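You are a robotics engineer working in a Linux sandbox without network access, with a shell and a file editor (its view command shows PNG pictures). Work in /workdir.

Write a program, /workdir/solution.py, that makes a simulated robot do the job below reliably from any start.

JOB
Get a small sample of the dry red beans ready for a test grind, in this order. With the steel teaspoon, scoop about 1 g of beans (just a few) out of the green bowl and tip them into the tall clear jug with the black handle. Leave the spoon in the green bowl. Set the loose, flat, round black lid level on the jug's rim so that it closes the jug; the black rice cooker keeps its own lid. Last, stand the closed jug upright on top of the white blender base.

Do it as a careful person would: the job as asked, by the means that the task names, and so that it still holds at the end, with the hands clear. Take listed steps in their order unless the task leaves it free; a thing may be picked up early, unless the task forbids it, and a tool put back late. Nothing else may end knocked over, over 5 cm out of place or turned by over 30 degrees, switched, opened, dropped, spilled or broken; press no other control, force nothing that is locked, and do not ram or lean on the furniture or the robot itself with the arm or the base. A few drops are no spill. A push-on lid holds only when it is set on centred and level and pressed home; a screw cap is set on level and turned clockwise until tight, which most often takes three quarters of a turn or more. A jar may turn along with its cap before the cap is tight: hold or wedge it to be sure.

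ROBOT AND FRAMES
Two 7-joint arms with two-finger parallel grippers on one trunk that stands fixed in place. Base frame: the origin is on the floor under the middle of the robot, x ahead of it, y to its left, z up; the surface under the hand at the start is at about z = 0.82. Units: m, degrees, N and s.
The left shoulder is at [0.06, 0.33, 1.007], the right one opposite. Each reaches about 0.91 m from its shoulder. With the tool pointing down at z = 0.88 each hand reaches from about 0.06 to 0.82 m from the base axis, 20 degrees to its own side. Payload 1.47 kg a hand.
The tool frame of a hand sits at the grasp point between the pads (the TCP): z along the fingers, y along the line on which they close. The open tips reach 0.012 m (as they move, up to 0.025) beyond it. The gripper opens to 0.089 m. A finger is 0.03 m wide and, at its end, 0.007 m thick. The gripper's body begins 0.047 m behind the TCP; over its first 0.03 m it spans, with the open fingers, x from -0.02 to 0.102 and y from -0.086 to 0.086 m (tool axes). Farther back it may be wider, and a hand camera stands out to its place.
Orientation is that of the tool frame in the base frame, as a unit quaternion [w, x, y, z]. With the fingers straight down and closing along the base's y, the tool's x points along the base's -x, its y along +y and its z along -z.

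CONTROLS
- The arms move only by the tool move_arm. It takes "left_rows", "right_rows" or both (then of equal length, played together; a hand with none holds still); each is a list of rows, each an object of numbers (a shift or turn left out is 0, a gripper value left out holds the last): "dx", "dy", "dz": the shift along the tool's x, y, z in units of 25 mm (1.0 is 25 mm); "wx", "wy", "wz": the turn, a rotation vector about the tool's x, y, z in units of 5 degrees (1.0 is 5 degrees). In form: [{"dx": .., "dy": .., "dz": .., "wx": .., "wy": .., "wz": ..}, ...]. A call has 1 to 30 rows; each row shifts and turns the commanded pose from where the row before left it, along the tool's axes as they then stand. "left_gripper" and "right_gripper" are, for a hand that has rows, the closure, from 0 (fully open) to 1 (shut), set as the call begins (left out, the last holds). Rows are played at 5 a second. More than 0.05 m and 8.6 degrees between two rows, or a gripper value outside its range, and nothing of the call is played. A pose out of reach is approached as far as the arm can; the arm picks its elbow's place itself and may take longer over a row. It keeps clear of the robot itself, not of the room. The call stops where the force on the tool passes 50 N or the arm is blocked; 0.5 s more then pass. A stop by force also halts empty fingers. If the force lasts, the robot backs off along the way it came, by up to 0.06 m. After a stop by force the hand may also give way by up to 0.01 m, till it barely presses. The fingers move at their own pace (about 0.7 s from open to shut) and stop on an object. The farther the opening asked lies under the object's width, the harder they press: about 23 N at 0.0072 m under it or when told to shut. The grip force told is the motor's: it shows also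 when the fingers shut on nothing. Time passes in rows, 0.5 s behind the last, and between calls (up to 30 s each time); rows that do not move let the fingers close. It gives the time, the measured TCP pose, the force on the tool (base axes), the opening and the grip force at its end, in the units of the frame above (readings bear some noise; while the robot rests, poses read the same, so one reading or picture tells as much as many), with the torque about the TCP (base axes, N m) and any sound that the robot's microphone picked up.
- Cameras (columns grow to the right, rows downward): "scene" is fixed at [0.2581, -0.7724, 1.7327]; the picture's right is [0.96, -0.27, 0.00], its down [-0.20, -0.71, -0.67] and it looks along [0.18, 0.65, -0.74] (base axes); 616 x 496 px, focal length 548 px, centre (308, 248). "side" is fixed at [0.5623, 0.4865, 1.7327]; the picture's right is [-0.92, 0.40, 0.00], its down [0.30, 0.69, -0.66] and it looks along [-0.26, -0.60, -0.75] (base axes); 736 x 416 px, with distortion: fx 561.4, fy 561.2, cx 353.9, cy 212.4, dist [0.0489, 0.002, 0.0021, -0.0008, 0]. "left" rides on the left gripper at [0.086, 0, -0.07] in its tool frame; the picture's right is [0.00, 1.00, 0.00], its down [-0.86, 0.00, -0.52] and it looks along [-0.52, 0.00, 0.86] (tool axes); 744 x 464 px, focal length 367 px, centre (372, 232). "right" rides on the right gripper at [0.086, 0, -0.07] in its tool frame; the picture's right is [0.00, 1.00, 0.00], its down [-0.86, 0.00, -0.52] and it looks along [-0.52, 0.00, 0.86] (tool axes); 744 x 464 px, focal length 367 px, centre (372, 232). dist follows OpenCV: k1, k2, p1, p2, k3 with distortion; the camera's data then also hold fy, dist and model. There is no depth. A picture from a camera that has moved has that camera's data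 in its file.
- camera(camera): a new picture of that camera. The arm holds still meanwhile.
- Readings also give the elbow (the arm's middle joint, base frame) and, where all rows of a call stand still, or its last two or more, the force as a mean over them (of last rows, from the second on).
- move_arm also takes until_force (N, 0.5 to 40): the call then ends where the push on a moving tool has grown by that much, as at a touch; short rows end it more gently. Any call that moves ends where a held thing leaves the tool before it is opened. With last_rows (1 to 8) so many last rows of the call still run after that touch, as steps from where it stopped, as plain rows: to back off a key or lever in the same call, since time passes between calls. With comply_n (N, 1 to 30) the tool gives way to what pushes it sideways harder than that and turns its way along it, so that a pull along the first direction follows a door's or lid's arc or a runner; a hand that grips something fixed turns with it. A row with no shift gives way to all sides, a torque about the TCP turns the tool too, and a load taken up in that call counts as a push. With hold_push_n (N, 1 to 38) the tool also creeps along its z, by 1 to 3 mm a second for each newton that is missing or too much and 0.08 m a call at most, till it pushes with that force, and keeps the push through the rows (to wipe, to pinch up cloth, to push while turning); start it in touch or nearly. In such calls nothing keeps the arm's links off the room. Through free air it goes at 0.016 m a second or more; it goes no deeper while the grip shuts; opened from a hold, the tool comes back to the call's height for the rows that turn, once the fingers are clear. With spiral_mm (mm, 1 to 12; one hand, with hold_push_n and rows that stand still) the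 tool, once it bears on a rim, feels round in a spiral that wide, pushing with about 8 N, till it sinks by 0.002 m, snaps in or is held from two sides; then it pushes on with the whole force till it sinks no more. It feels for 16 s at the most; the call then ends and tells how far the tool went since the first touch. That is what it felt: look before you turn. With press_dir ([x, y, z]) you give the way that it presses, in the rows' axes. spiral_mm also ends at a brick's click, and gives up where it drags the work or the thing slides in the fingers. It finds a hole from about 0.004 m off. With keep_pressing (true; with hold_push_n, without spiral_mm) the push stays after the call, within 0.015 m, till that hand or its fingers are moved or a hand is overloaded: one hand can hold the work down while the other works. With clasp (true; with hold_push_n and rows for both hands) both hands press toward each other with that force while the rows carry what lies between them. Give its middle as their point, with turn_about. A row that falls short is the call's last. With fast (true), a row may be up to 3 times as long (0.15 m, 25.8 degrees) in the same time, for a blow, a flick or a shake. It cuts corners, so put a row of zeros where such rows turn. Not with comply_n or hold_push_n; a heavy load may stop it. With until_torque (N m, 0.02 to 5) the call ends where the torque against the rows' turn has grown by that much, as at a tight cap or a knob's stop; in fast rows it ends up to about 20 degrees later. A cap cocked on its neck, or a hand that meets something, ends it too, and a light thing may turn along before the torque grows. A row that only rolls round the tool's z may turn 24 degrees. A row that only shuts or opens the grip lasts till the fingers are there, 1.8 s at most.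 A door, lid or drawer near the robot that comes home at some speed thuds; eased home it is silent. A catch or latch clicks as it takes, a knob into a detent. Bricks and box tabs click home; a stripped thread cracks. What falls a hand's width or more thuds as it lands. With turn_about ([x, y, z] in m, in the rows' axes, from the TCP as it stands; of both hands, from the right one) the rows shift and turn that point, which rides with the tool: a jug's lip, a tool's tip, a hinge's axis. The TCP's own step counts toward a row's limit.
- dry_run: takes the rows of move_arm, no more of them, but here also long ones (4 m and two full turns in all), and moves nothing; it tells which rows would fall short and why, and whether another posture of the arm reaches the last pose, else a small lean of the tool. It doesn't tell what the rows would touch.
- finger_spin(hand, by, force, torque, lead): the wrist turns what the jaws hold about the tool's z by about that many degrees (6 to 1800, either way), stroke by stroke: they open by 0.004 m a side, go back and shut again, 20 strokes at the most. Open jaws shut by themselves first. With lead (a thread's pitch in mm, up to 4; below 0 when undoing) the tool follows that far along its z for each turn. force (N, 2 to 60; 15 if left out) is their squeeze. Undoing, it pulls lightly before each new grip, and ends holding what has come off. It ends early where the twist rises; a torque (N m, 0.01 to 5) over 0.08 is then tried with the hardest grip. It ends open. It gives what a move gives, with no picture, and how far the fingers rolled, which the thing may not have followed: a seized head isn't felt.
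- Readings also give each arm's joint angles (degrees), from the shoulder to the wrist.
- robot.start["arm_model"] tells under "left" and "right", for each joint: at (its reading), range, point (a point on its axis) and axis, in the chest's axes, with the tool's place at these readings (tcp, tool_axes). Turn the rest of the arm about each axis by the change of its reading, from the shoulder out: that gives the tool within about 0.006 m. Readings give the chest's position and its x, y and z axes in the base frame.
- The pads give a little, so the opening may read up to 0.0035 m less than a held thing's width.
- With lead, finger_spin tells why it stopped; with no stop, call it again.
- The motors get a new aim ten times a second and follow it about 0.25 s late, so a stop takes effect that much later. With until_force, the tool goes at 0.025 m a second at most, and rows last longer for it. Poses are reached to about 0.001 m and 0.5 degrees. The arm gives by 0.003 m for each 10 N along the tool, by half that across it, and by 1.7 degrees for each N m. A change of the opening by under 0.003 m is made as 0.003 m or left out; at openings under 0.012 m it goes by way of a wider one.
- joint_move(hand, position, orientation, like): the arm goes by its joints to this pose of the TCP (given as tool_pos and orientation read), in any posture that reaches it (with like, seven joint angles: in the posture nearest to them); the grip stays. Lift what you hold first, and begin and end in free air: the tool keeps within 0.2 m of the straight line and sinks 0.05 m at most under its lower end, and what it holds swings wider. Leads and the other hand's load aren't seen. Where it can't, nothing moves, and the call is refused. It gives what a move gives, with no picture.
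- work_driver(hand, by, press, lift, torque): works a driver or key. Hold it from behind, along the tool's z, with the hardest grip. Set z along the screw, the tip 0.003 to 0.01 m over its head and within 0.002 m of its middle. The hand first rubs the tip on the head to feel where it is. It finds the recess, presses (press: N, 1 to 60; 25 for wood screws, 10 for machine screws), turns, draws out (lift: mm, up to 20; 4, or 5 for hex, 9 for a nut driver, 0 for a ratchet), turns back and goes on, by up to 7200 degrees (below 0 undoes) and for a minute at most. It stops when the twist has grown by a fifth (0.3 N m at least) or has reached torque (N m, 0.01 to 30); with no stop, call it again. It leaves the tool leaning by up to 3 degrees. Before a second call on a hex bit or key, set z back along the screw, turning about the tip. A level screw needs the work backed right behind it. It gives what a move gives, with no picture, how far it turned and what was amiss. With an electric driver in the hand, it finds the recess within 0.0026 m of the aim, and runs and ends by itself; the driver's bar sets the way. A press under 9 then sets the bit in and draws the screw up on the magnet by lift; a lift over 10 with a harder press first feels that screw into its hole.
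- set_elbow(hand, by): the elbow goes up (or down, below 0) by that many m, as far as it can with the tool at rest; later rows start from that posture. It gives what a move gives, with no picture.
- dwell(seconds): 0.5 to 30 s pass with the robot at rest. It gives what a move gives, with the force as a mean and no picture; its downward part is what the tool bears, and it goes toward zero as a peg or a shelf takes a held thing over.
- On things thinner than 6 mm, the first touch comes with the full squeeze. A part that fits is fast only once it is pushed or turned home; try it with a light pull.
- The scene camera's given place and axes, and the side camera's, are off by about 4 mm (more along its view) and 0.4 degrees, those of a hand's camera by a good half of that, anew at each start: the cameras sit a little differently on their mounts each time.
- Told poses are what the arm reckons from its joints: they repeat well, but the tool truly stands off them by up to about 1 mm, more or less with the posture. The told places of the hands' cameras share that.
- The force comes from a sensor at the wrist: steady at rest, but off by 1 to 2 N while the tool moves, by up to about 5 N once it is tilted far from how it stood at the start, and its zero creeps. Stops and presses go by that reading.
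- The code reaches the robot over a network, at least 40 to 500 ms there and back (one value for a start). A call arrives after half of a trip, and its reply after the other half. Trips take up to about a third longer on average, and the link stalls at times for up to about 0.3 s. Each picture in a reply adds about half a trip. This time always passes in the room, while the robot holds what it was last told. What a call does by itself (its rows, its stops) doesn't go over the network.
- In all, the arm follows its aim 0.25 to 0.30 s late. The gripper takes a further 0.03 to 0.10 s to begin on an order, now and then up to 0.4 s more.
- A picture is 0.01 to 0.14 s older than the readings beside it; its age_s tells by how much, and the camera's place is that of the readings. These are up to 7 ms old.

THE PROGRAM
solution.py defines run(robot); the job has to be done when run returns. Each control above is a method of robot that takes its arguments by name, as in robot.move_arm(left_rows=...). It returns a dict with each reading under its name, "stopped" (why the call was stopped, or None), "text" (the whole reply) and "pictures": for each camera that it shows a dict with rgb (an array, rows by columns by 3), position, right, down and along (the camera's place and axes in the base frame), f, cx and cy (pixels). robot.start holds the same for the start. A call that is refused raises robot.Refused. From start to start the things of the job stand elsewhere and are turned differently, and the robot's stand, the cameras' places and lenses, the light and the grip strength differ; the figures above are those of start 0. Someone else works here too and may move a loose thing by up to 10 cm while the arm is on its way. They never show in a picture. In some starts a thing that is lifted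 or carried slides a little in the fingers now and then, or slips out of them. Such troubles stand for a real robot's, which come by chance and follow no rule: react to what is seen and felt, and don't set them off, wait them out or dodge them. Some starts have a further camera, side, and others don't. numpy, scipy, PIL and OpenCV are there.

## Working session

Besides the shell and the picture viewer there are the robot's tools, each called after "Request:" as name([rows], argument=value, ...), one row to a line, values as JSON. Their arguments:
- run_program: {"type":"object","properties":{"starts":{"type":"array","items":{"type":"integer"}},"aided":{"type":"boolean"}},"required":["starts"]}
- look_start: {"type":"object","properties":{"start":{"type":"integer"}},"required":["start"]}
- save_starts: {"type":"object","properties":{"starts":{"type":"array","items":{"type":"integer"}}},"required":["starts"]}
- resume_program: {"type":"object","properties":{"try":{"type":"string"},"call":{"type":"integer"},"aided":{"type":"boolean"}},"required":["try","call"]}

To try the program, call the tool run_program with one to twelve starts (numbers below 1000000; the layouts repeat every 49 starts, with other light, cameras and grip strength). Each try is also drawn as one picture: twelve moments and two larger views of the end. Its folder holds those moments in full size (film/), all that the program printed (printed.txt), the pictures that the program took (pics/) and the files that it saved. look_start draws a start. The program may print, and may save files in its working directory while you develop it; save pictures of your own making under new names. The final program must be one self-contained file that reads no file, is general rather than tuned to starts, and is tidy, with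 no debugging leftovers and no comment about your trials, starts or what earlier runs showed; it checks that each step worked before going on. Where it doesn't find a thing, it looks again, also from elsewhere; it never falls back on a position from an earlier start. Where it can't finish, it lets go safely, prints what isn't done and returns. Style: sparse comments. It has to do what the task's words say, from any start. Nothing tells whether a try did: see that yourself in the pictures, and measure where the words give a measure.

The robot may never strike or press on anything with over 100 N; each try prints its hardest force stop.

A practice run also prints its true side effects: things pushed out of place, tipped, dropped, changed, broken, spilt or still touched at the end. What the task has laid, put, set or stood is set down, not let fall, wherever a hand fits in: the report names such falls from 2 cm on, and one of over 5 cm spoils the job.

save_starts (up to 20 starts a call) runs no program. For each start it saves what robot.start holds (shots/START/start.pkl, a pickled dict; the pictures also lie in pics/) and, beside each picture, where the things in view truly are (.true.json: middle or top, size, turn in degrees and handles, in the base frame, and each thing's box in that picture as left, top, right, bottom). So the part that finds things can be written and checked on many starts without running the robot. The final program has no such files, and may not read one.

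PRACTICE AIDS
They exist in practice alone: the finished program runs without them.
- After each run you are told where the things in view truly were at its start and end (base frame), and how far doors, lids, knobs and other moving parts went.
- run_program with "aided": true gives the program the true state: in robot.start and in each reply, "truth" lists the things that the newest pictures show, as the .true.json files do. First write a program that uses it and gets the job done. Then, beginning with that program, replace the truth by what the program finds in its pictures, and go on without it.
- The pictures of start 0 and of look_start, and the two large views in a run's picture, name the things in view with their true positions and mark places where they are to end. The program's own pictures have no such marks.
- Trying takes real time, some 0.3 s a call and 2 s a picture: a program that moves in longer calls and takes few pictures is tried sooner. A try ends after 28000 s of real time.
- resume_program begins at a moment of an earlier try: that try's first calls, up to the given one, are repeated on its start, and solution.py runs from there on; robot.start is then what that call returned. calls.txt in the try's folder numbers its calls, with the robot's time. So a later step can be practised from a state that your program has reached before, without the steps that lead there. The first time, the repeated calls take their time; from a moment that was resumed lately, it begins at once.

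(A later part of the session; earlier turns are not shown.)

```bash
cd /workdir && wc -l src/*.py && cat src/a_geom.py src/b_plan.py
```

```text
  136 src/a_geom.py
  241 src/b_plan.py
  300 src/d_see.py
  185 src/e_find.py
  195 src/f_rig.py
   87 src/g_ways.py
  254 src/h_hands.py
  474 src/i_job.py
 1872 total
"""Spoon a few beans into the blender jug, close the jug and stand it on the blender base."""
import functools

import cv2
import numpy as np
from scipy import ndimage
from scipy.optimize import least_squares
from scipy.spatial.transform import Rotation

HANDS = ("left", "right")
UP = np.array([0.0, 0.0, 1.0])
TABLE = 0.82
CUPBOARD_DEPTH, CUPBOARD_UNDERSIDE = 0.32, 1.42
SAFE_HEIGHT = TABLE + 0.27
CAMERA_AT, CAMERA_TILT = np.array([0.086, 0.0, -0.07]), 31.1
CAMERA_AXES = np.array([[0.0, -0.8563, -0.5165], [1.0, 0.0, 0.0], [0.0, -0.5165, 0.8563]])

# Sizes in m. Round things are rings of (radius, height); the spoon is (length, half width, height) as it lies.
BOWL_R, BOWL_H = 0.0695, 0.0607
BOWL_SHAPE = [(0.036, 0.0), (0.057, 0.02), (0.062, 0.03), (0.065, 0.04), (BOWL_R, BOWL_H)]
JUGS, JUG_R, JUG_H = ("jug", "closed jug"), 0.069, 0.205
RIM, CONE, COLLAR = (0.0683, JUG_H), (0.029, 0.028), (0.05, 0.0)
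HANDLE_R, HANDLE_BAR, HANDLE_TOP = 0.108, 0.0081, np.array([0.108, 0.0, 0.163])
HANDLE_LINE = [(0.078, 0.182), (0.095, 0.18), (0.105, 0.173), (HANDLE_R, 0.162), (HANDLE_R, 0.105), (0.103, 0.093), (0.075, 0.079)]
JUG_POSTS = [(0, JUG_R, 0.1, JUG_H), (0, 0.06, 0, 0.1), (HANDLE_R, 0.009, 0.085, 0.188), (0.078, 0.01, 0.068, 0.191), (0.094, 0.01, 0.075, 0.191)]
LID_R, LID_H, KNOB_R, LID_SEAT = 0.0733, 0.039, 0.026, 0.193
LID_SHAPE = [(0.0625, 0.0), (LID_R, 0.013), (LID_R, 0.0205), (KNOB_R, LID_H)]
BASE_R, BASE_H, DRIVE = 0.085, 0.150, (0.014, 0.15)
BASE_SHAPE = [(0.0843, 0.012), (0.082, 0.06), (0.065, 0.14), (0.055, BASE_H)]
SPOON_SHAPE = [(-0.069, 0.002, 0.004), (-0.065, 0.0045, 0.003), (-0.05, 0.0048, 0.002), (-0.02, 0.0036, 0.006), (0.018, 0.0021, 0.0115),
               (0.024, 0.0028, 0.0115), (0.028, 0.008, 0.0105), (0.035, 0.0128, 0.009), (0.044, 0.0145, 0.0085),
               (0.054, 0.013, 0.0085), (0.063, 0.009, 0.0085), (0.069, 0.003, 0.0085)]
SPOON_TIP, SPOON_HOLLOW, SPOON_PINCH = np.array([[0.069, 0.0, 0.0075], [0.048, 0.0, 0.0085], [-0.01, 0.0, 0.0074]])
SPOON_STEM = np.array([0.99, 0.0, 0.143])
BEAN = np.array([0.012, 0.0066])
MUGS, MUG_R, MUG_H = ("yellow", "blue", "red"), 0.039, 0.095
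MUG_HANDLE = [(0.048, 0.078), (0.068, 0.072), (0.073, 0.055), (0.066, 0.035), (0.048, 0.025)]
COOKER_R, COOKER_H = 0.12, 0.20
COOKER_SHAPE = [(COOKER_R, 0.015), (COOKER_R, 0.185)]


class Trouble(Exception):
    """A step did not work out."""


class Blocked(Trouble):
    """As things stand, a step has no clear way."""


# ---------------------------------------------------------------- geometry

def unit(v):
    v = np.asarray(v, float)
    return v / np.linalg.norm(v)


def turn(axis, degrees):
    return Rotation.from_rotvec(unit(axis) * np.radians(degrees)).as_matrix()


def heading(degrees):
    a = np.radians(degrees)
    return np.stack([np.cos(a), np.sin(a), np.zeros_like(a)], -1)


def bearing(v):
    return float(np.degrees(np.arctan2(v[1], v[0])))


def wrap(degrees):
    return (degrees + 180) % 360 - 180


def at(xy, height):
    return np.array([xy[0], xy[1], TABLE + height])


def attitude(yaw, pitch=0.0, roll=0.0):
    """Axes with x toward yaw, dipped by pitch and rolled about itself."""
    return turn(UP, yaw) @ turn([0, 1, 0], pitch) @ turn([1, 0, 0], roll)


def pointing(yaw, lean=0.0):
    """Fingers down, the camera on the side of yaw, the fingers swung by lean toward yaw."""
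    return attitude(yaw, -lean) @ np.diag([1.0, -1.0, -1.0])


def viewpoint(eye, target):
    """The tool's pose that has its camera at the eye, looking at the target."""
    back = eye - target
    r = pointing(bearing(back), CAMERA_TILT - np.degrees(np.arctan2(np.hypot(*back[:2]), back[2])))
    return eye - r @ CAMERA_AT, r


def tilt(pose):
    return float(np.degrees(np.arccos(min(pose[1][2, 2], 1.0))))


def angle_between(a, b):
    return float(np.degrees(Rotation.from_matrix(a.T @ b).magnitude()))


def subdivide(poses, step, degrees):
    out = [poses[0]]
    for (p0, r0), (p1, r1) in zip(poses, poses[1:]):
        w = Rotation.from_matrix(r0.T @ r1).as_rotvec()
        n = int(max(np.linalg.norm(p1 - p0) / step, np.degrees(np.linalg.norm(w)) / degrees) - 1e-6) + 1
        out += [(p0 + t * (p1 - p0), r0 @ Rotation.from_rotvec(t * w).as_matrix()) for t in np.arange(1, n + 1) / n]
    return out


def finger_tip(opening):
    return 0.025 - 1.65 * opening ** 2


def compose(a, b):
    return a[0] + a[1] @ b[0], a[1] @ b[1]


def inverse(pose):
    return -pose[1].T @ pose[0], pose[1].T


def moved_balls(pose, balls):
    balls = np.asarray(balls)
    return np.c_[pose[0] + balls[:, :3] @ pose[1].T, balls[:, 3]]


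def raised(pose, height):
    return pose[0] + height * UP, pose[1]


def backed(pose, distance):
    return pose[0] - distance * pose[1][:, 2], pose[1]


# ---------------------------------------------------------------- arm model and collisions

class Chain:
    """Kinematics of one arm, for many postures at once."""

    def __init__(self, model, chest):
        self.zero = np.radians(model["at"])
        self.low, self.high = np.radians(model["range"]).T
        self.low[5] = 0.0  # a wrist bent back brings the camera near the forearm
        self.points = np.array(model["point"]) + chest
        self.axes = np.array([unit(a) for a in model["axis"]])
        self.cross = np.array([np.cross(np.eye(3), a) for a in self.axes])
        self.tcp = np.array(model["tcp"]) + chest
        self.tool = Rotation.from_matrix(np.array(model["tool_axes"]).T).as_matrix()

    def forward(self, q):
        n = len(q)
        rot, shift = np.tile(np.eye(3), (n, 1, 1)), np.zeros((n, 3))
        points, axes = np.empty((n, 7, 3)), np.empty((n, 7, 3))
        for i, k in enumerate(self.cross):
            points[:, i], axes[:, i] = rot @ self.points[i] + shift, rot @ self.axes[i]
            a = (q[:, i] - self.zero[i])[:, None, None]
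            rot = rot @ (np.eye(3) + np.sin(a) * k + (1 - np.cos(a)) * (k @ k))
            shift = points[:, i] - rot @ self.points[i]
        return rot @ self.tcp + shift, rot @ self.tool, points, axes

    def solve(self, q, pose, steps):
        """Least-motion steps toward a pose, as the arm itself takes them."""
        for _ in range(steps):
            tcp, rot, points, axes = self.forward(q)
            miss = np.c_[pose[0] - tcp, 0.3 * Rotation.from_matrix(pose[1] @ rot.transpose(0, 2, 1)).as_rotvec()]
            jac = np.concatenate([np.cross(axes, tcp[:, None] - points), 0.3 * axes], 2)
            dq = (jac @ np.linalg.solve(jac.transpose(0, 2, 1) @ jac + 1e-5 * np.eye(6), miss[..., None]))[..., 0]
            q = np.clip(q + dq / np.maximum(1, np.abs(dq).max(1, keepdims=True) / 0.4), self.low, self.high)
        return q, np.linalg.norm(miss, axis=1)

    def balls(self, q):
        """Balls round the links (4 of the upper arm, 3 of the elbow, 8 of forearm and wrist), and the tool's pose."""
        tcp, rot, points, axes = self.forward(q)
        shoulder, upper, elbow, wrist = points[:, 0], points[:, 2], points[:, 3], points[:, 4]
        fore = wrist + axes[:, 4] * np.sum((elbow - wrist) * axes[:, 4], 1, keepdims=True)
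        centres = [shoulder + t * (upper - shoulder) for t in (0.0, 0.3, 0.6, 0.9)]
        centres += [elbow + 0.04 * axes[:, 3], elbow - 0.04 * axes[:, 3], fore]
        centres += [fore + t * (wrist - fore) for t in (0.25, 0.5, 0.75, 1.0)]
        centres += [wrist + 0.055 * axes[:, 5], wrist - 0.055 * axes[:, 5]]
        centres += [tcp - d * rot[:, :, 2] for d in (0.255, 0.21)]
        radii = [0.085, 0.075, 0.06, 0.055, 0.06, 0.06, 0.06, 0.055, 0.06, 0.07, 0.05, 0.042, 0.042, 0.045, 0.043]
        return np.stack(centres, 1), np.array(radii), tcp, rot


def hand_balls(opening):
    """Rows of x, y, z, radius in the tool frame; the first FINGER_BALLS are the fingers."""
    tip = 0.016 - 1.4 * opening ** 2
    sides = (-1, 1)
    balls = [(x, s * (opening / 2 + 0.006), tip - d, 0.008) for s in sides for x in (-0.008, 0.008) for d in (0, 0.016, 0.032)]
    for s in sides:
        balls += [(0, s * (0.02 + 0.5 * opening), -0.03 - 0.2 * opening, 0.015),
                  (0, s * (0.04 + 0.39 * opening), -0.047 - 0.25 * opening, 0.015),
                  (0.012, s * 0.04, -0.061, 0.014), (-0.012, s * 0.04, -0.061, 0.014),
                  (0, s * 0.025, -0.075, 0.029), (0, s * 0.022, -0.105, 0.033), (0, s * 0.013, -0.135, 0.038)]
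    balls += [(0, 0, -0.074, 0.029), (-0.042, 0, -0.103, 0.026), (0.094, 0, -0.085, 0.022),
              (0.066, 0, -0.106, 0.011), (0.048, 0, -0.12, 0.012), (0, 0, -0.168, 0.052)]
    return np.array(balls)


FINGER_BALLS = 12
AMPLE = 0.7


def post_gap(centres, radii, posts):
    """Least distance from each set of balls to upright cylinders."""
    if not len(posts):
        return np.ones(centres.shape[:-2])
    posts = np.asarray(posts, np.float32)
    c = centres[..., None, :].astype(np.float32)
    out = np.hypot(c[..., 0] - posts[:, 0], c[..., 1] - posts[:, 1]) - posts[:, 2]
    over = np.maximum(c[..., 2] - posts[:, 4], posts[:, 3] - c[..., 2])
    gap = np.hypot(np.maximum(out, 0), np.maximum(over, 0)) + np.minimum(np.maximum(out, over), 0)
    return (gap.min(-1) - radii).min(-1)


def cupboard_gap(centres, radii, wall):
    ahead, under = wall - CUPBOARD_DEPTH - centres[..., 0], CUPBOARD_UNDERSIDE - centres[..., 2]
    gap = np.hypot(np.maximum(ahead, 0), np.maximum(under, 0)) + np.minimum(np.maximum(ahead, under), 0)
    return (gap - radii).min(-1)


def ball_gap(a, ra, b, rb):
    square = np.sum(a * a, -1)[..., :, None] + np.sum(b * b, -1)[..., None, :] - 2 * a @ np.swapaxes(b, -1, -2)
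    return (np.sqrt(np.maximum(square, 0)) - ra[:, None] - rb).min((-1, -2))


def placed(balls, tcp, rot):
    return tcp[:, None] + balls[:, :3] @ rot.transpose(0, 2, 1)


class Planner:
    """Judges and finds postures and ways for one arm. Scores are margins: 1 is ample, under 0 a collision."""

    STAND = [[0.06, 0.33, 0.065, 0.7, 1.0], [0.06, -0.33, 0.065, 0.7, 1.0], [-0.02, 0.0, 0.035, 0.7, 2.0]]

    def __init__(self, chain, counter, other, opening, load, touch):
        self.chain, self.other, self.wall = chain, (other[:, :3], other[:, 3]), counter.wall
        things = counter.posts()
        self.posts = [p for posts in things.values() for p in posts]
        self.untouched = [p for name, posts in things.items() if name not in touch for p in posts]
        self.hand = hand_balls(opening)
        self.tips = np.r_[self.hand[:FINGER_BALLS], load]
        self.hand = self.hand[FINGER_BALLS:]
        self.on_table = "table" in touch

    def hand_gap(self, tcp, rot):
        body, tips = placed(self.hand, tcp, rot), placed(self.tips, tcp, rot)
        gaps = [post_gap(body, self.hand[:, 3], self.posts), post_gap(tips, self.tips[:, 3], self.untouched),
                (body[..., 2] - self.hand[:, 3]).min(-1) - TABLE]
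        if not self.on_table:
            gaps.append((tips[..., 2] - self.tips[:, 3]).min(-1) - TABLE)
        return np.min(gaps, 0)

    def hand_clearance(self, poses):
        poses = subdivide(poses, 0.015, 6)
        return float(self.hand_gap(np.array([p for p, _ in poses]), np.array([r for _, r in poses])).min())

    def arm_score(self, q):
        centres, radii, tcp, rot = self.chain.balls(q)
        coarse = np.r_[self.hand[[-1, -4, -5, -6]], [[0, 0, -0.09, 0.06], [0, 0, -0.04, 0.06]], self.tips[::3]]
        unladen = len(radii) + 6 + FINGER_BALLS // 3
        hand = placed(coarse, tcp, rot)
        far, far_r = np.concatenate([centres[:, 8:], hand], 1), np.r_[radii[8:], coarse[:, 3]]
        every, every_r = np.concatenate([centres, hand], 1), np.r_[radii, coarse[:, 3]]
        room = np.min([post_gap(centres[:, 2:], radii[2:], self.posts), cupboard_gap(every, every_r, self.wall),
                       (self.wall - 0.02 - every[..., 0] - every_r)[:, :unladen].min(-1),
                       (centres[:, 4:10, 2] - radii[4:10]).min(-1) - 0.96,
                       (centres[:, 10:, 2] - radii[10:]).min(-1) - TABLE - 0.02], 0)
        robot = np.min([post_gap(far, far_r, self.STAND), post_gap(centres[:, 2:8], radii[2:8], self.STAND[2:]),
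                        ball_gap(far, far_r, centres[:, :3], radii[:3]) + 0.01,
                        ball_gap(hand, coarse[:, 3], centres[:, 3:9], radii[3:9]) + 0.01,
                        ball_gap(every, every_r, *self.other) - 0.02], 0)
        limits = np.degrees(np.minimum(q - self.chain.low, self.chain.high - q)).min(1)
        return np.min([room / 0.04, robot / 0.04, (limits - 4) / 16], 0)

    def follow(self, q, poses):
        """Postures after following poses by rows, and the worst score on the way."""
        worst = np.minimum(self.arm_score(q), 1.0)
        q = q.copy()
        for pose in subdivide(poses, 0.04, 9)[1:]:
            live = np.flatnonzero(worst > -1)
            if not len(live):
                break
            after, miss = self.chain.solve(q[live], pose, 4)
            jerk = np.degrees(np.abs(after - q[live])).max(1)
            worst[live] = np.min([worst[live], self.arm_score(after), (32 - jerk) / 12, 1.1 - miss / 0.001], 0)
            q[live] = after
        return q, worst

    def postures(self, pose, now, count=60):
        rng = np.random.default_rng(0)
        seeds = rng.uniform([-30, -60, -60, 30, -120, -20, -170], [120, 60, 60, 150, 120, 160, 170], (count, 7))
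        q, miss = self.chain.solve(np.r_[[now], np.radians(seeds)], pose, 24)
        q = q[miss < 5e-4]
        return q[self.arm_score(q) > 0] if len(q) else q

    def line_score(self, a, b, samples=16):
        """Score of straight joint moves from postures a to postures b."""
        a, b = np.broadcast_arrays(np.atleast_2d(a), np.atleast_2d(b))
        t = np.linspace(0, 1, samples)[:, None]
        q = (a[:, None] + t * (b - a)[:, None]).reshape(-1, 7)
        tcp, rot = self.chain.forward(q)[:2]
        score = np.minimum(self.arm_score(q), self.hand_gap(tcp, rot) / 0.04).reshape(-1, samples)
        # an end that is already tight may be left or reached, as long as the way only gets freer
        allowed = np.minimum(score[:, :1] + 3 * t.T, score[:, -1:] + 3 * (1 - t.T))
        score = np.where(score >= allowed - 0.02, np.maximum(score, 0.6), score)
        tcp = tcp.reshape(-1, samples, 3)
        stray = np.linalg.norm(tcp - tcp[:, :1] - t * (tcp[:, -1:] - tcp[:, :1]), axis=2).max(1)
        sag = np.minimum(tcp[:, 0, 2], tcp[:, -1, 2]) - tcp[..., 2].min(1)
        return np.min([score.min(1), 0.5 + (0.17 - stray) / 0.02, 0.5 + (0.035 - sag) / 0.01], 0)

    def route(self, start, goal, refused):
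        """Postures to pass on the way to goal, not beginning with one that was refused; or None."""
        fresh = lambda q: all(np.abs(q - old).max() > 0.3 for old in refused)
        if fresh(goal) and self.line_score(start, goal, 40)[0] >= 0.5:
            return [goal]
        rng = np.random.default_rng(len(refused))
        length = lambda a, b: np.abs(a - b).max(-1) + 0.3 * np.abs(a - b).mean(-1)
        for spread in (0.25, 0.5, 0.8):
            via = start + rng.uniform(0.1, 0.9, (400, 1)) * (goal - start) + rng.normal(0, spread, (400, 7))
            via = np.clip(via, self.chain.low, self.chain.high)
            tcp, rot = self.chain.forward(via)[:2]
            via = via[(self.arm_score(via) > 0.7) & (self.hand_gap(tcp, rot) > 0.05) & (tcp[:, 2] < 1.45)][:120]
            if not len(via):
                continue
            first, last = via[self.line_score(start, via) >= 0.5], via[self.line_score(via, goal) >= 0.5]
            first = list(filter(fresh, first))
            ways = [[v] for v in first if (v == last).all(1).any()]
            ways += [[a, b] for a in first[:15] for b in last[:15]]
            ways.sort(key=lambda w: len(w) * 0.7 + sum(map(length, [start] + w, w + [goal])))
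            for way in ways[:80]:
                if self.line_score([start] + way, way + [goal], 40).min() >= 0.45:
                    return way + [goal]
        return None


def follow_legs(legs, q):
    """The worst score of each posture over legs, which are pairs of a planner and poses."""
    worst = np.ones(len(q))
    for planner, poses in legs:
        live = worst > -1
        if live.any():
            q = q.copy()
            q[live], scores = planner.follow(q[live], poses)
            worst[live] = np.minimum(worst[live], scores)
    return worst


def best_posture(legs, now, spoilt=()):
    """The posture at the first pose from which the legs are best followed, and its score."""
    room = min(planner.hand_clearance(poses) for planner, poses in legs) / 0.015
    q = legs[0][0].postures(legs[0][1][0], now) if room > 0 else []
    q = np.array([one for one in q if all(np.abs(one - old).max() > 0.15 for old in spoilt)])
    if not len(q):
        return None, -1.0
    worst = follow_legs(legs, q)
    best = np.argmax(np.minimum(worst, 0.8) - 0.06 * np.abs(q - now).max(1) - 0.05 * np.abs(q[:, 2]) + (worst > 0))
    return q[best], min(room, float(worst[best]))


def best_of(options, rate, what, least=0.0):
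    """From pairs of a penalty and an option, the option whose score less its penalty is highest."""
    best, best_score = None, -np.inf
    for penalty, option in sorted(options, key=lambda pair: pair[0]):
        if AMPLE - penalty <= best_score:
            break
        score = min(rate(*option), AMPLE)
        if score > least and score - penalty > best_score:
            best, best_score = option, score - penalty
    if best is None:
        raise Blocked(f"no clear way to {what}")
    SAY('   best', what, best, round(best_score, 2))  #DEV
    return best
```

```bash
cd /workdir && cat src/d_see.py
```

```text
# ---------------------------------------------------------------- pictures

def ramp(value, zero, one):
    return np.clip((value - zero) / (one - zero), 0, 1)


def box(xs, ys, zs):
    return np.array([[x, y, z] for x in xs for y in ys for z in zs])


def finger_boxes(opening):
    tip, y = finger_tip(opening), opening / 2
    knuckle = box((-0.016, 0.016), (y + 0.002, y + 0.022), (tip - 0.06, tip - 0.038))
    one = [box((-0.015, 0.015), (y, y + 0.007), (tip - 0.045, tip)), box((-0.01, 0.01), (y, y + 0.0135), (tip - 0.05, tip - 0.008)),
           np.r_[knuckle, box((-0.014, 0.014), (0.01, 0.054 + 0.39 * opening), (-0.05, -0.045))]]
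    return [corners * [1, side, 1] for corners in one for side in (-1, 1)]


class Picture:
    """A hand camera's picture as maps of colour classes; what the fingers hide or the picture misses reads as NaN."""

    def __init__(self, data, opening, offset=np.zeros(3), balls=None):
        self.axes = Rotation.from_matrix(np.array([data["right"], data["down"], data["along"]]).T).as_matrix()
        tool = self.axes @ CAMERA_AXES.T
        self.tool = np.array(data["position"]) - tool @ CAMERA_AT, tool
        self.correct(offset)
        self.f, self.centre = data["f"], np.array([data["cx"], data["cy"]]) - 0.5
        self.opening, self.balls = opening, balls or {}
        rgb = cv2.GaussianBlur(np.asarray(data["rgb"], np.float32), (0, 0), 0.7)
        hidden = np.zeros(rgb.shape[:2], np.uint8)
        for corners in finger_boxes(opening):
            cv2.fillConvexPoly(hidden, cv2.convexHull(self.pixels(self.tool[0] + corners @ tool.T).astype(np.int32)), 1)
        hidden = cv2.dilate(hidden, np.ones((5, 5), np.uint8)) > 0
        self.maps = self.classes(rgb)
        unmasked = {"finger": 1 - ramp(self.maps["light"], 0.3, 0.9), "bare": self.maps["rgb"].copy()}
        for image in self.maps.values():
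            image[hidden] = np.nan
        self.maps.update(unmasked)

    def correct(self, offset):
        self.offset, self.eye = offset, self.tool[0] + self.tool[1] @ (CAMERA_AT + offset)

    @staticmethod
    def classes(rgb):
        r, g, b = np.moveaxis(rgb, 2, 0)
        warm, yellow = (r - g) / (r + g + 12), (g - b) / (g + b + 12)
        wood = (warm > 0.15) & (yellow > 0.05)
        scale = float(np.clip(np.median(r[wood]), 85, 200)) if wood.mean() > 0.05 else 120.0
        light, chroma = rgb.max(2) / scale, np.maximum(np.abs(warm), 0.7 * np.abs(yellow))
        grey = ramp(chroma, 0.19, 0.08)
        pale = (b + 0.5 * g) / scale
        slate = ramp(chroma, 0.17, 0.07) * ramp(light, 1.1, 0.7)
        glints = grey * cv2.morphologyEx(slate, cv2.MORPH_CLOSE, np.ones((13, 13)))
        return {"rgb": rgb / scale, "light": light, "grey": grey, "pale": pale, "wood": wood.astype(np.float32),
                "lines": ramp(cv2.morphologyEx(pale, cv2.MORPH_TOPHAT, np.ones((7, 7))), 0.03, 0.15),
                "black": ramp(np.ptp(rgb, axis=2) / scale, 0.22, 0.11) * ramp(light, 1.0, 0.6),
                "slate": np.maximum(slate, glints),
                "white": ramp(chroma, 0.13, 0.07) * ramp(light, 0.55, 0.85),
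                "green": ramp((g - np.maximum(r, b)) / (g + 20), 0.03, 0.13),
                "yellow": ramp(yellow - 1.4 * warm, 0.0, 0.12) * ramp(warm, -0.05, 0.0) * ramp(yellow, 0.1, 0.2),
                "blue": ramp((b - r) / (b + r + 20), 0.08, 0.2) * ramp((b - g) / (b + g + 20), 0, 0.05),
                "red": ramp(warm, 0.36, 0.44) * ramp(light, 0.4, 0.6)}

    def pixels(self, points):
        c = (points - self.eye) @ self.axes
        return np.where(c[..., 2:] > 0.005, self.centre + self.f * c[..., :2] / np.maximum(c[..., 2:], 0.005), -9e3).clip(-9e3, 9e3)

    def read(self, name, points):
        image = self.maps[name]
        where = self.pixels(points).astype(np.float32).reshape(len(points), -1, 2)
        values = cv2.remap(image, where, None, cv2.INTER_LINEAR, borderValue=(np.nan,) * 4)
        return values.reshape(points.shape[:-1] + image.shape[2:])

    def edges(self, kind, points, normals, reach):
        """For each point: how far along its normal the edge of that kind lies, and how clear it is (NaN: out of sight)."""
        pixel = (np.linalg.norm(points - self.eye, axis=1) / self.f)[:, None]
        spread = np.linspace(-1, 1, 41)
        offsets = spread * (reach + 1.5 * pixel)
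        look = lambda name, shift: self.read(name, points[:, None] + (offsets + shift)[..., None] * normals[:, None])
        if kind == "ridge":
            wide = 0.0022 + 1.5 * pixel
            clear = response = (look("pale", 0) - np.maximum(look("pale", -wide), look("pale", wide))) / 0.12
        else:
            colours = "bare" if kind == "finger" else "rgb"
            jump = np.abs(look(colours, -pixel) - look(colours, pixel)).sum(2)
            clear = ramp(jump, 0.03, 0.15) * (3 * jump if kind == "any" else 1.5 * (look(kind, -2.2 * pixel) - look(kind, 2.2 * pixel)))
            response = np.clip(clear, 0, 0.7) * np.sqrt(jump)
        response = np.nan_to_num(response).clip(0) * (1 - 0.4 * spread ** 2)
        rows, best = np.arange(len(points)), response.argmax(1)
        near = np.abs(offsets - offsets[rows, best, None]) <= np.maximum(1.2 * pixel, 0.06 * reach)
        weight = near * (response - 0.6 * response.max(1, keepdims=True)).clip(0) + 1e-9
        found = np.nan_to_num(clear[rows, best]).clip(0, 1)
        return (weight * offsets).sum(1) / weight.sum(1), np.where(np.isnan(clear[:, 20]), np.nan, found)


# ---------------------------------------------------------------- shapes: edges to expect, in a thing's own frame

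def along_curve(points, tangents, eye):
    normals = np.cross(points - eye, tangents)
    return points, normals / np.linalg.norm(normals, axis=-1, keepdims=True)


def outline(profile, eye, count=60):
    """Silhouette of a round body given by rings of (radius, height)."""
    out = heading(np.arange(count) * 360.0 / count)
    radius, height = np.array(profile).T
    ring = np.argmax((radius - (out @ eye)[:, None]) / np.maximum(eye[2] - height, 1e-4), 1)
    return along_curve(radius[ring, None] * out + height[ring, None] * UP, np.cross(UP, out), eye)


def resampled(corners, count):
    corners = np.array(corners, float)
    length = np.r_[0, np.cumsum(np.linalg.norm(np.diff(corners, axis=0), axis=1))]
    points = np.stack([np.interp(np.linspace(0, length[-1], count + 1), length, c) for c in corners.T], 1)
    steps = np.diff(points, axis=0)
    return points[:-1] + steps / 2, steps / np.linalg.norm(steps, axis=1, keepdims=True)


def handle_edges(eye):
    middle, tangents = resampled([(r, 0, z) for r, z in HANDLE_LINE], 30)
    rays = (middle - eye) / np.linalg.norm(middle - eye, axis=1, keepdims=True)
    middle, across = along_curve(middle, tangents, eye)
    use = np.abs(np.sum(rays * tangents, 1)) < 0.95
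    normals = np.r_[across[use], -across[use]]
    return np.tile(middle[use], (2, 1)) + HANDLE_BAR * normals, normals


def spoon_edges(eye):
    x, half, z = np.array(SPOON_SHAPE).T
    points, normals = along_curve(*resampled(np.r_[np.c_[x, -half, z], np.c_[x, half, z][::-1], [[x[0], -half[0], z[0]]]], 110), eye)
    return [("grey", points + 0.00025 * normals, normals)]


def finger_edges(opening, eye):
    tip, y = finger_tip(opening), opening / 2
    lines = [[(0.016, y + 0.007, tip - 0.03), (0.016, y + 0.007, tip - 0.004)], [(0.0153, y + 0.006, tip - 0.001), (0.0153, y + 0.003, tip - 0.001)],
             [(0.012, y, tip - 0.0004), (-0.01, y, tip - 0.0004)], [(-0.014, y, tip - 0.004), (-0.014, y, tip - 0.03)]]
    points, tangents = map(np.concatenate, zip(*[resampled(line, count) for line, count in zip(lines, (12, 5, 12, 12))]))
    mirror = np.array([1, -1, 1])
    return [("finger", *along_curve(np.r_[points, points * mirror], np.r_[tangents, -tangents * mirror], eye))]


def jug_edges(eye, closed=False, handle=True):
    points, normals = outline([COLLAR], eye, 36)
    near = points[:, :2] @ unit(eye[:2]) > COLLAR[0] * ((0.1 if closed else 0.5) + 0.04 / np.hypot(*eye[:2]))
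    edges = [("black", points[near], normals[near])] if near.any() else []
    if closed:
        edges += [("slate", *outline([(r, z + LID_SEAT) for r, z in LID_SHAPE], eye))]
    else:
        edges += [("ridge", *outline([RIM], eye, 72)), ("any", *outline([CONE], eye, 24))]
    return edges + [("black", *handle_edges(eye))] * handle


EDGES = {"bowl": lambda eye: [("green", *outline(BOWL_SHAPE, eye))],
         "lid": lambda eye: [("slate", *outline(LID_SHAPE, eye))],
         "base": lambda eye: [("white", *outline(BASE_SHAPE, eye, 48)), ("black", *outline([DRIVE], eye, 24))],
         "spoon": spoon_edges, "jug": jug_edges, "closed jug": lambda eye: jug_edges(eye, True),
         "cooker": lambda eye: [("black", *outline(COOKER_SHAPE, eye))],
         **{colour: lambda eye, c=colour: [(c, *outline([(MUG_R - 0.002, 0.003), (MUG_R, MUG_H)], eye, 40))] for colour in MUGS}}


def screened(points, eye, posts, balls):
    """Which points the eye cannot see for upright cylinders or balls."""
    rays, hit = (eye - points)[:, None], np.zeros(len(points), bool)
    if len(posts):
        posts = np.asarray(posts)
        away = posts[:, :2] - points[:, None, :2]
        low, high = ((posts[:, k] - points[:, 2:]) / np.maximum(rays[..., 2], 1e-6) for k in (3, 4))
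        t = np.sum(away * rays[..., :2], 2) / (np.sum(rays[..., :2] ** 2, 2) + 1e-9)
        t = np.minimum(np.maximum(t, low.clip(0)), high.clip(0, 1))
        hit |= ((np.linalg.norm(away - t[..., None] * rays[..., :2], axis=2) < posts[:, 2]) & (high > 0) & (low < 1)).any(1)
    if len(balls):
        away = balls[:, :3] - points[:, None]
        t = (np.sum(away * rays, 2) / np.sum(rays ** 2, 2)).clip(0, 1)
        hit |= (np.linalg.norm(away - t[..., None] * rays, axis=2) < balls[:, 3]).any(1)
    return hit


def fit(edges, pose, pictures, freedom, reaches, screens=None, pivot=np.zeros(3)):
    """Move a shape onto its edges in pictures. Freedom: how far it may shift, and turn about the pivot, in its own axes.

    Returns the pose, the share of its edges in sight that were found, and the share in sight.
    """
    (p, r), freedom, moved = pose, np.array(freedom, float), np.zeros(6)
    for reach in reaches:
        rows = []
        for picture in pictures:
            for kind, points, normals in edges(r.T @ (picture.eye - p)):
                world = p + points @ r.T
                miss, clear = picture.edges(kind, world, normals @ r.T, reach)
                if screens:
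                    clear[screened(world, picture.eye, *screens(picture))] = np.nan
                noise = 0.0003 + 0.0035 * np.linalg.norm(world - picture.eye, axis=1)
                rows.append(np.c_[normals, np.cross(points - pivot, normals), miss, clear, noise])
        rows = np.concatenate(rows)
        in_sight = ~np.isnan(rows[:, 7])
        if in_sight.sum() < 8:
            return (p, r), 0.0, 0.0
        slope, (miss, clear, noise), step = rows[in_sight, :6] * freedom, rows[in_sight, 6:].T, np.zeros(6)
        for scale in (1.0, 0.5, 0.25, 0.25):
            weight = 0.2 * clear / (1 + ((miss - slope @ step) / (scale * reach + 0.5 * noise)) ** 2) ** 2 / noise ** 2
            step = np.linalg.solve(slope.T * weight @ slope + np.eye(6), slope.T * weight @ miss - moved)
        moved += step
        twist = Rotation.from_rotvec((freedom * step)[3:]).as_matrix()
        p, r = compose((p, r), ((freedom * step)[:3] + pivot - twist @ pivot, twist))
    found = (clear > 0.3) & (np.abs(miss - slope @ step) < 0.0004 + noise)
    return (p, r), float(found.mean()), float(in_sight.mean())


def camera_offset(picture):
    """How far a hand's camera sits off its told place, as the fingers in its picture tell, and how well they do."""
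    (p, r), found, _ = fit(lambda eye: finger_edges(picture.opening, eye), picture.tool, [picture],
                           (0.003, 0.003, 0.003, 0, 0, 0), (0.006, 0.003, 0.0015, 0.0005, 0.0003))
    return picture.offset + r.T @ (picture.tool[0] - p), found


def hanging_jug(name, pose, pictures, screens):
    """Fit a jug that hangs by its handle; if it is not as it was, try the ways in which it can swing between the pads."""
    pivot, closing = HANDLE_TOP - 0.02 * UP, pictures[0].tool[1][:, 1]
    fitted = lambda start: fit(EDGES[name], start, pictures, (0.002, 0.002, 0.005, 0.08, 0.1, 0.1), (0.02, 0.012, 0.007, 0.004, 0.002, 0.001), screens, pivot)
    best = fitted(pose)
    if best[1] < 0.5:
        swung = [turn(closing, nod) @ pose[1] @ turn(UP, twist) for nod in range(-45, 46, 15) for twist in range(-60, 61, 20)]
        fits = [fitted((pose[0] + (pose[1] - r) @ pivot, r)) for r in swung]
        best = fitted(max(fits, key=lambda f: f[1] * np.sqrt(f[2]))[0])
    return best


def slipped(slips):
    """The spoon against how it was pinched, for rows of slide along its handle, nod and roll."""
    slide, nod, roll = slips.T
    r = Rotation.from_rotvec(np.outer(nod, [0, 1, 0]), degrees=True) * Rotation.from_rotvec(np.outer(roll, SPOON_STEM), degrees=True)
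    return SPOON_PINCH - r.apply(SPOON_PINCH - np.outer(slide, SPOON_STEM)), r.as_matrix()


def spoon_slip(picture, pinched):
    """The slide, nod and roll that lay the spoon's bowl on its outline in a picture; None if that is not clear."""
    (_, points, normals), = spoon_edges(pinched[1].T @ (picture.eye - pinched[0]))
    points, normals = points[points[:, 0] > 0.026], normals[points[:, 0] > 0.026]
    best, steps = np.array([-0.009, 8.0, 0.0]), np.array([0.002, 4.0, 8.0])
    for counts, gap in (((7, 6, 3), 0.001), ((2, 2, 2), 0.0006), ((2, 2, 2), 0.0004), ((2, 2, 2), 0.0003)):
        tries = best + steps * box(*[range(-n, n + 1) for n in counts])
        p, r = slipped(tries)
        rings = [pinched[0] + (p[:, None] + (points + k * normals) @ r.transpose(0, 2, 1)) @ pinched[1].T for k in (-gap, gap, gap + 0.001)]
        across, beyond = np.abs(np.diff(np.log([picture.read("rgb", ring) + 0.1 for ring in rings]), axis=0)).sum(3)
        edge = across / (across + 2 * beyond + 0.1)  # the steel mirrors any colour, but outside it the picture is calm
        score = np.nansum(edge, 1) / (np.isfinite(edge).sum(1) + 4)
        best, steps = tries[score.argmax()], steps / 2
    SAY('   slip', (best * [1000, 1, 1]).round(1).tolist(), round(score.max(), 2))  #DEV
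    return best if score.max() > 0.46 else None


def level_grid(xs, ys, height):
    return np.stack(np.meshgrid(xs, ys, [height], indexing="ij"), -1)[:, :, 0]


def beans_in_spoon(picture, spoon):
    """Count what has a bean's colour and outline; the beans' images in the steel are a deeper red and shapeless."""
    cell = 0.0004
    plane = level_grid(np.arange(0.016, 0.08, cell), np.arange(-0.02, 0.02, cell), 0.006)
    rgb = np.nan_to_num(picture.read("rgb", spoon[0] + plane @ spoon[1].T))
    x, half, _ = np.array(SPOON_SHAPE).T
    inside = np.interp(plane[..., 0], x, half, right=0) - np.abs(plane[..., 1])
    rgb = rgb / (np.percentile(rgb[inside > 0, 1], 90) + 0.01)
    r, g, b = np.moveaxis(rgb, 2, 0)
    warm, hue = (r - g) / (r + g + 0.03), (g - b) / (np.abs(r - b) + 0.02)
    coloured = (ramp(warm, 0.1, 0.22) * ramp(warm, 0.7, 0.55) * ramp(g, 0.06, 0.12) * ramp(hue, 0.42, 0.3)).astype(np.float32)
    slopes = np.stack(np.gradient(np.log(rgb + 0.06), axis=(0, 1)), -1)
    rims = {a: cv2.dilate(ramp(np.abs(slopes @ heading(a)[:2]).sum(2), 0.1, 0.45), np.ones((2, 2))) for a in range(0, 180, 15)}
    span = level_grid(*[np.arange(-16, 17) * cell] * 2, 0)[..., :2]
    around = heading(np.arange(0, 360, 15))[:, :2]
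    shapes, outlined = [], []
    for yaw in rims:
        axes = attitude(yaw)[:2, :2]
        shapes.append((np.linalg.norm(span @ axes / BEAN * 2, axis=2) < 1).astype(np.float32))
        spots, normals = np.round((around * BEAN / 2) @ axes.T / cell).astype(int), (around / BEAN) @ axes.T
        outlined.append(np.mean([np.roll(rims[round(bearing(n) / 15) % 12 * 15], -spot, (0, 1)) for spot, n in zip(spots, normals)], 0))
    outlined = np.array(outlined) * ramp(inside, 0.0005, 0.0045)
    BEANMAP(coloured, rgb * 1.6)  #DEV
    for count in range(12):
        score = np.array([cv2.filter2D(coloured, -1, shape / shape.sum()) for shape in shapes]).clip(0) * outlined
        which, row, column = np.unravel_index(score.argmax(), score.shape)
        BEANMAP(score.max(), (which, row, column))  #DEV
        if score.max() < 0.56:
            break
        middle = np.zeros_like(coloured)
        middle[row, column] = 1
        coloured[cv2.filter2D(middle, -1, shapes[which]) > 0.5] = -0.5
    return count


def beans_show_in_jug(picture, jug):
    """Whether there is red round the cone on the jug's floor, as seen from above."""
    plane = level_grid(*[np.arange(-0.05, 0.05, 0.0005)] * 2, 0.028)
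    r, g, b = np.moveaxis(np.nan_to_num(picture.read("rgb", jug + plane)), 2, 0)
    red = ((r - g) / (r + g + 0.05) > 0.12) & (g - b < 0.35 * (r - b)) & (np.linalg.norm(plane[..., :2], axis=2) < 0.047)
    BEANMAP(red, np.stack([r, g, b], 2))  #DEV
    return red.sum() * 0.0005 ** 2 > 0.2 * BEAN.prod()
```

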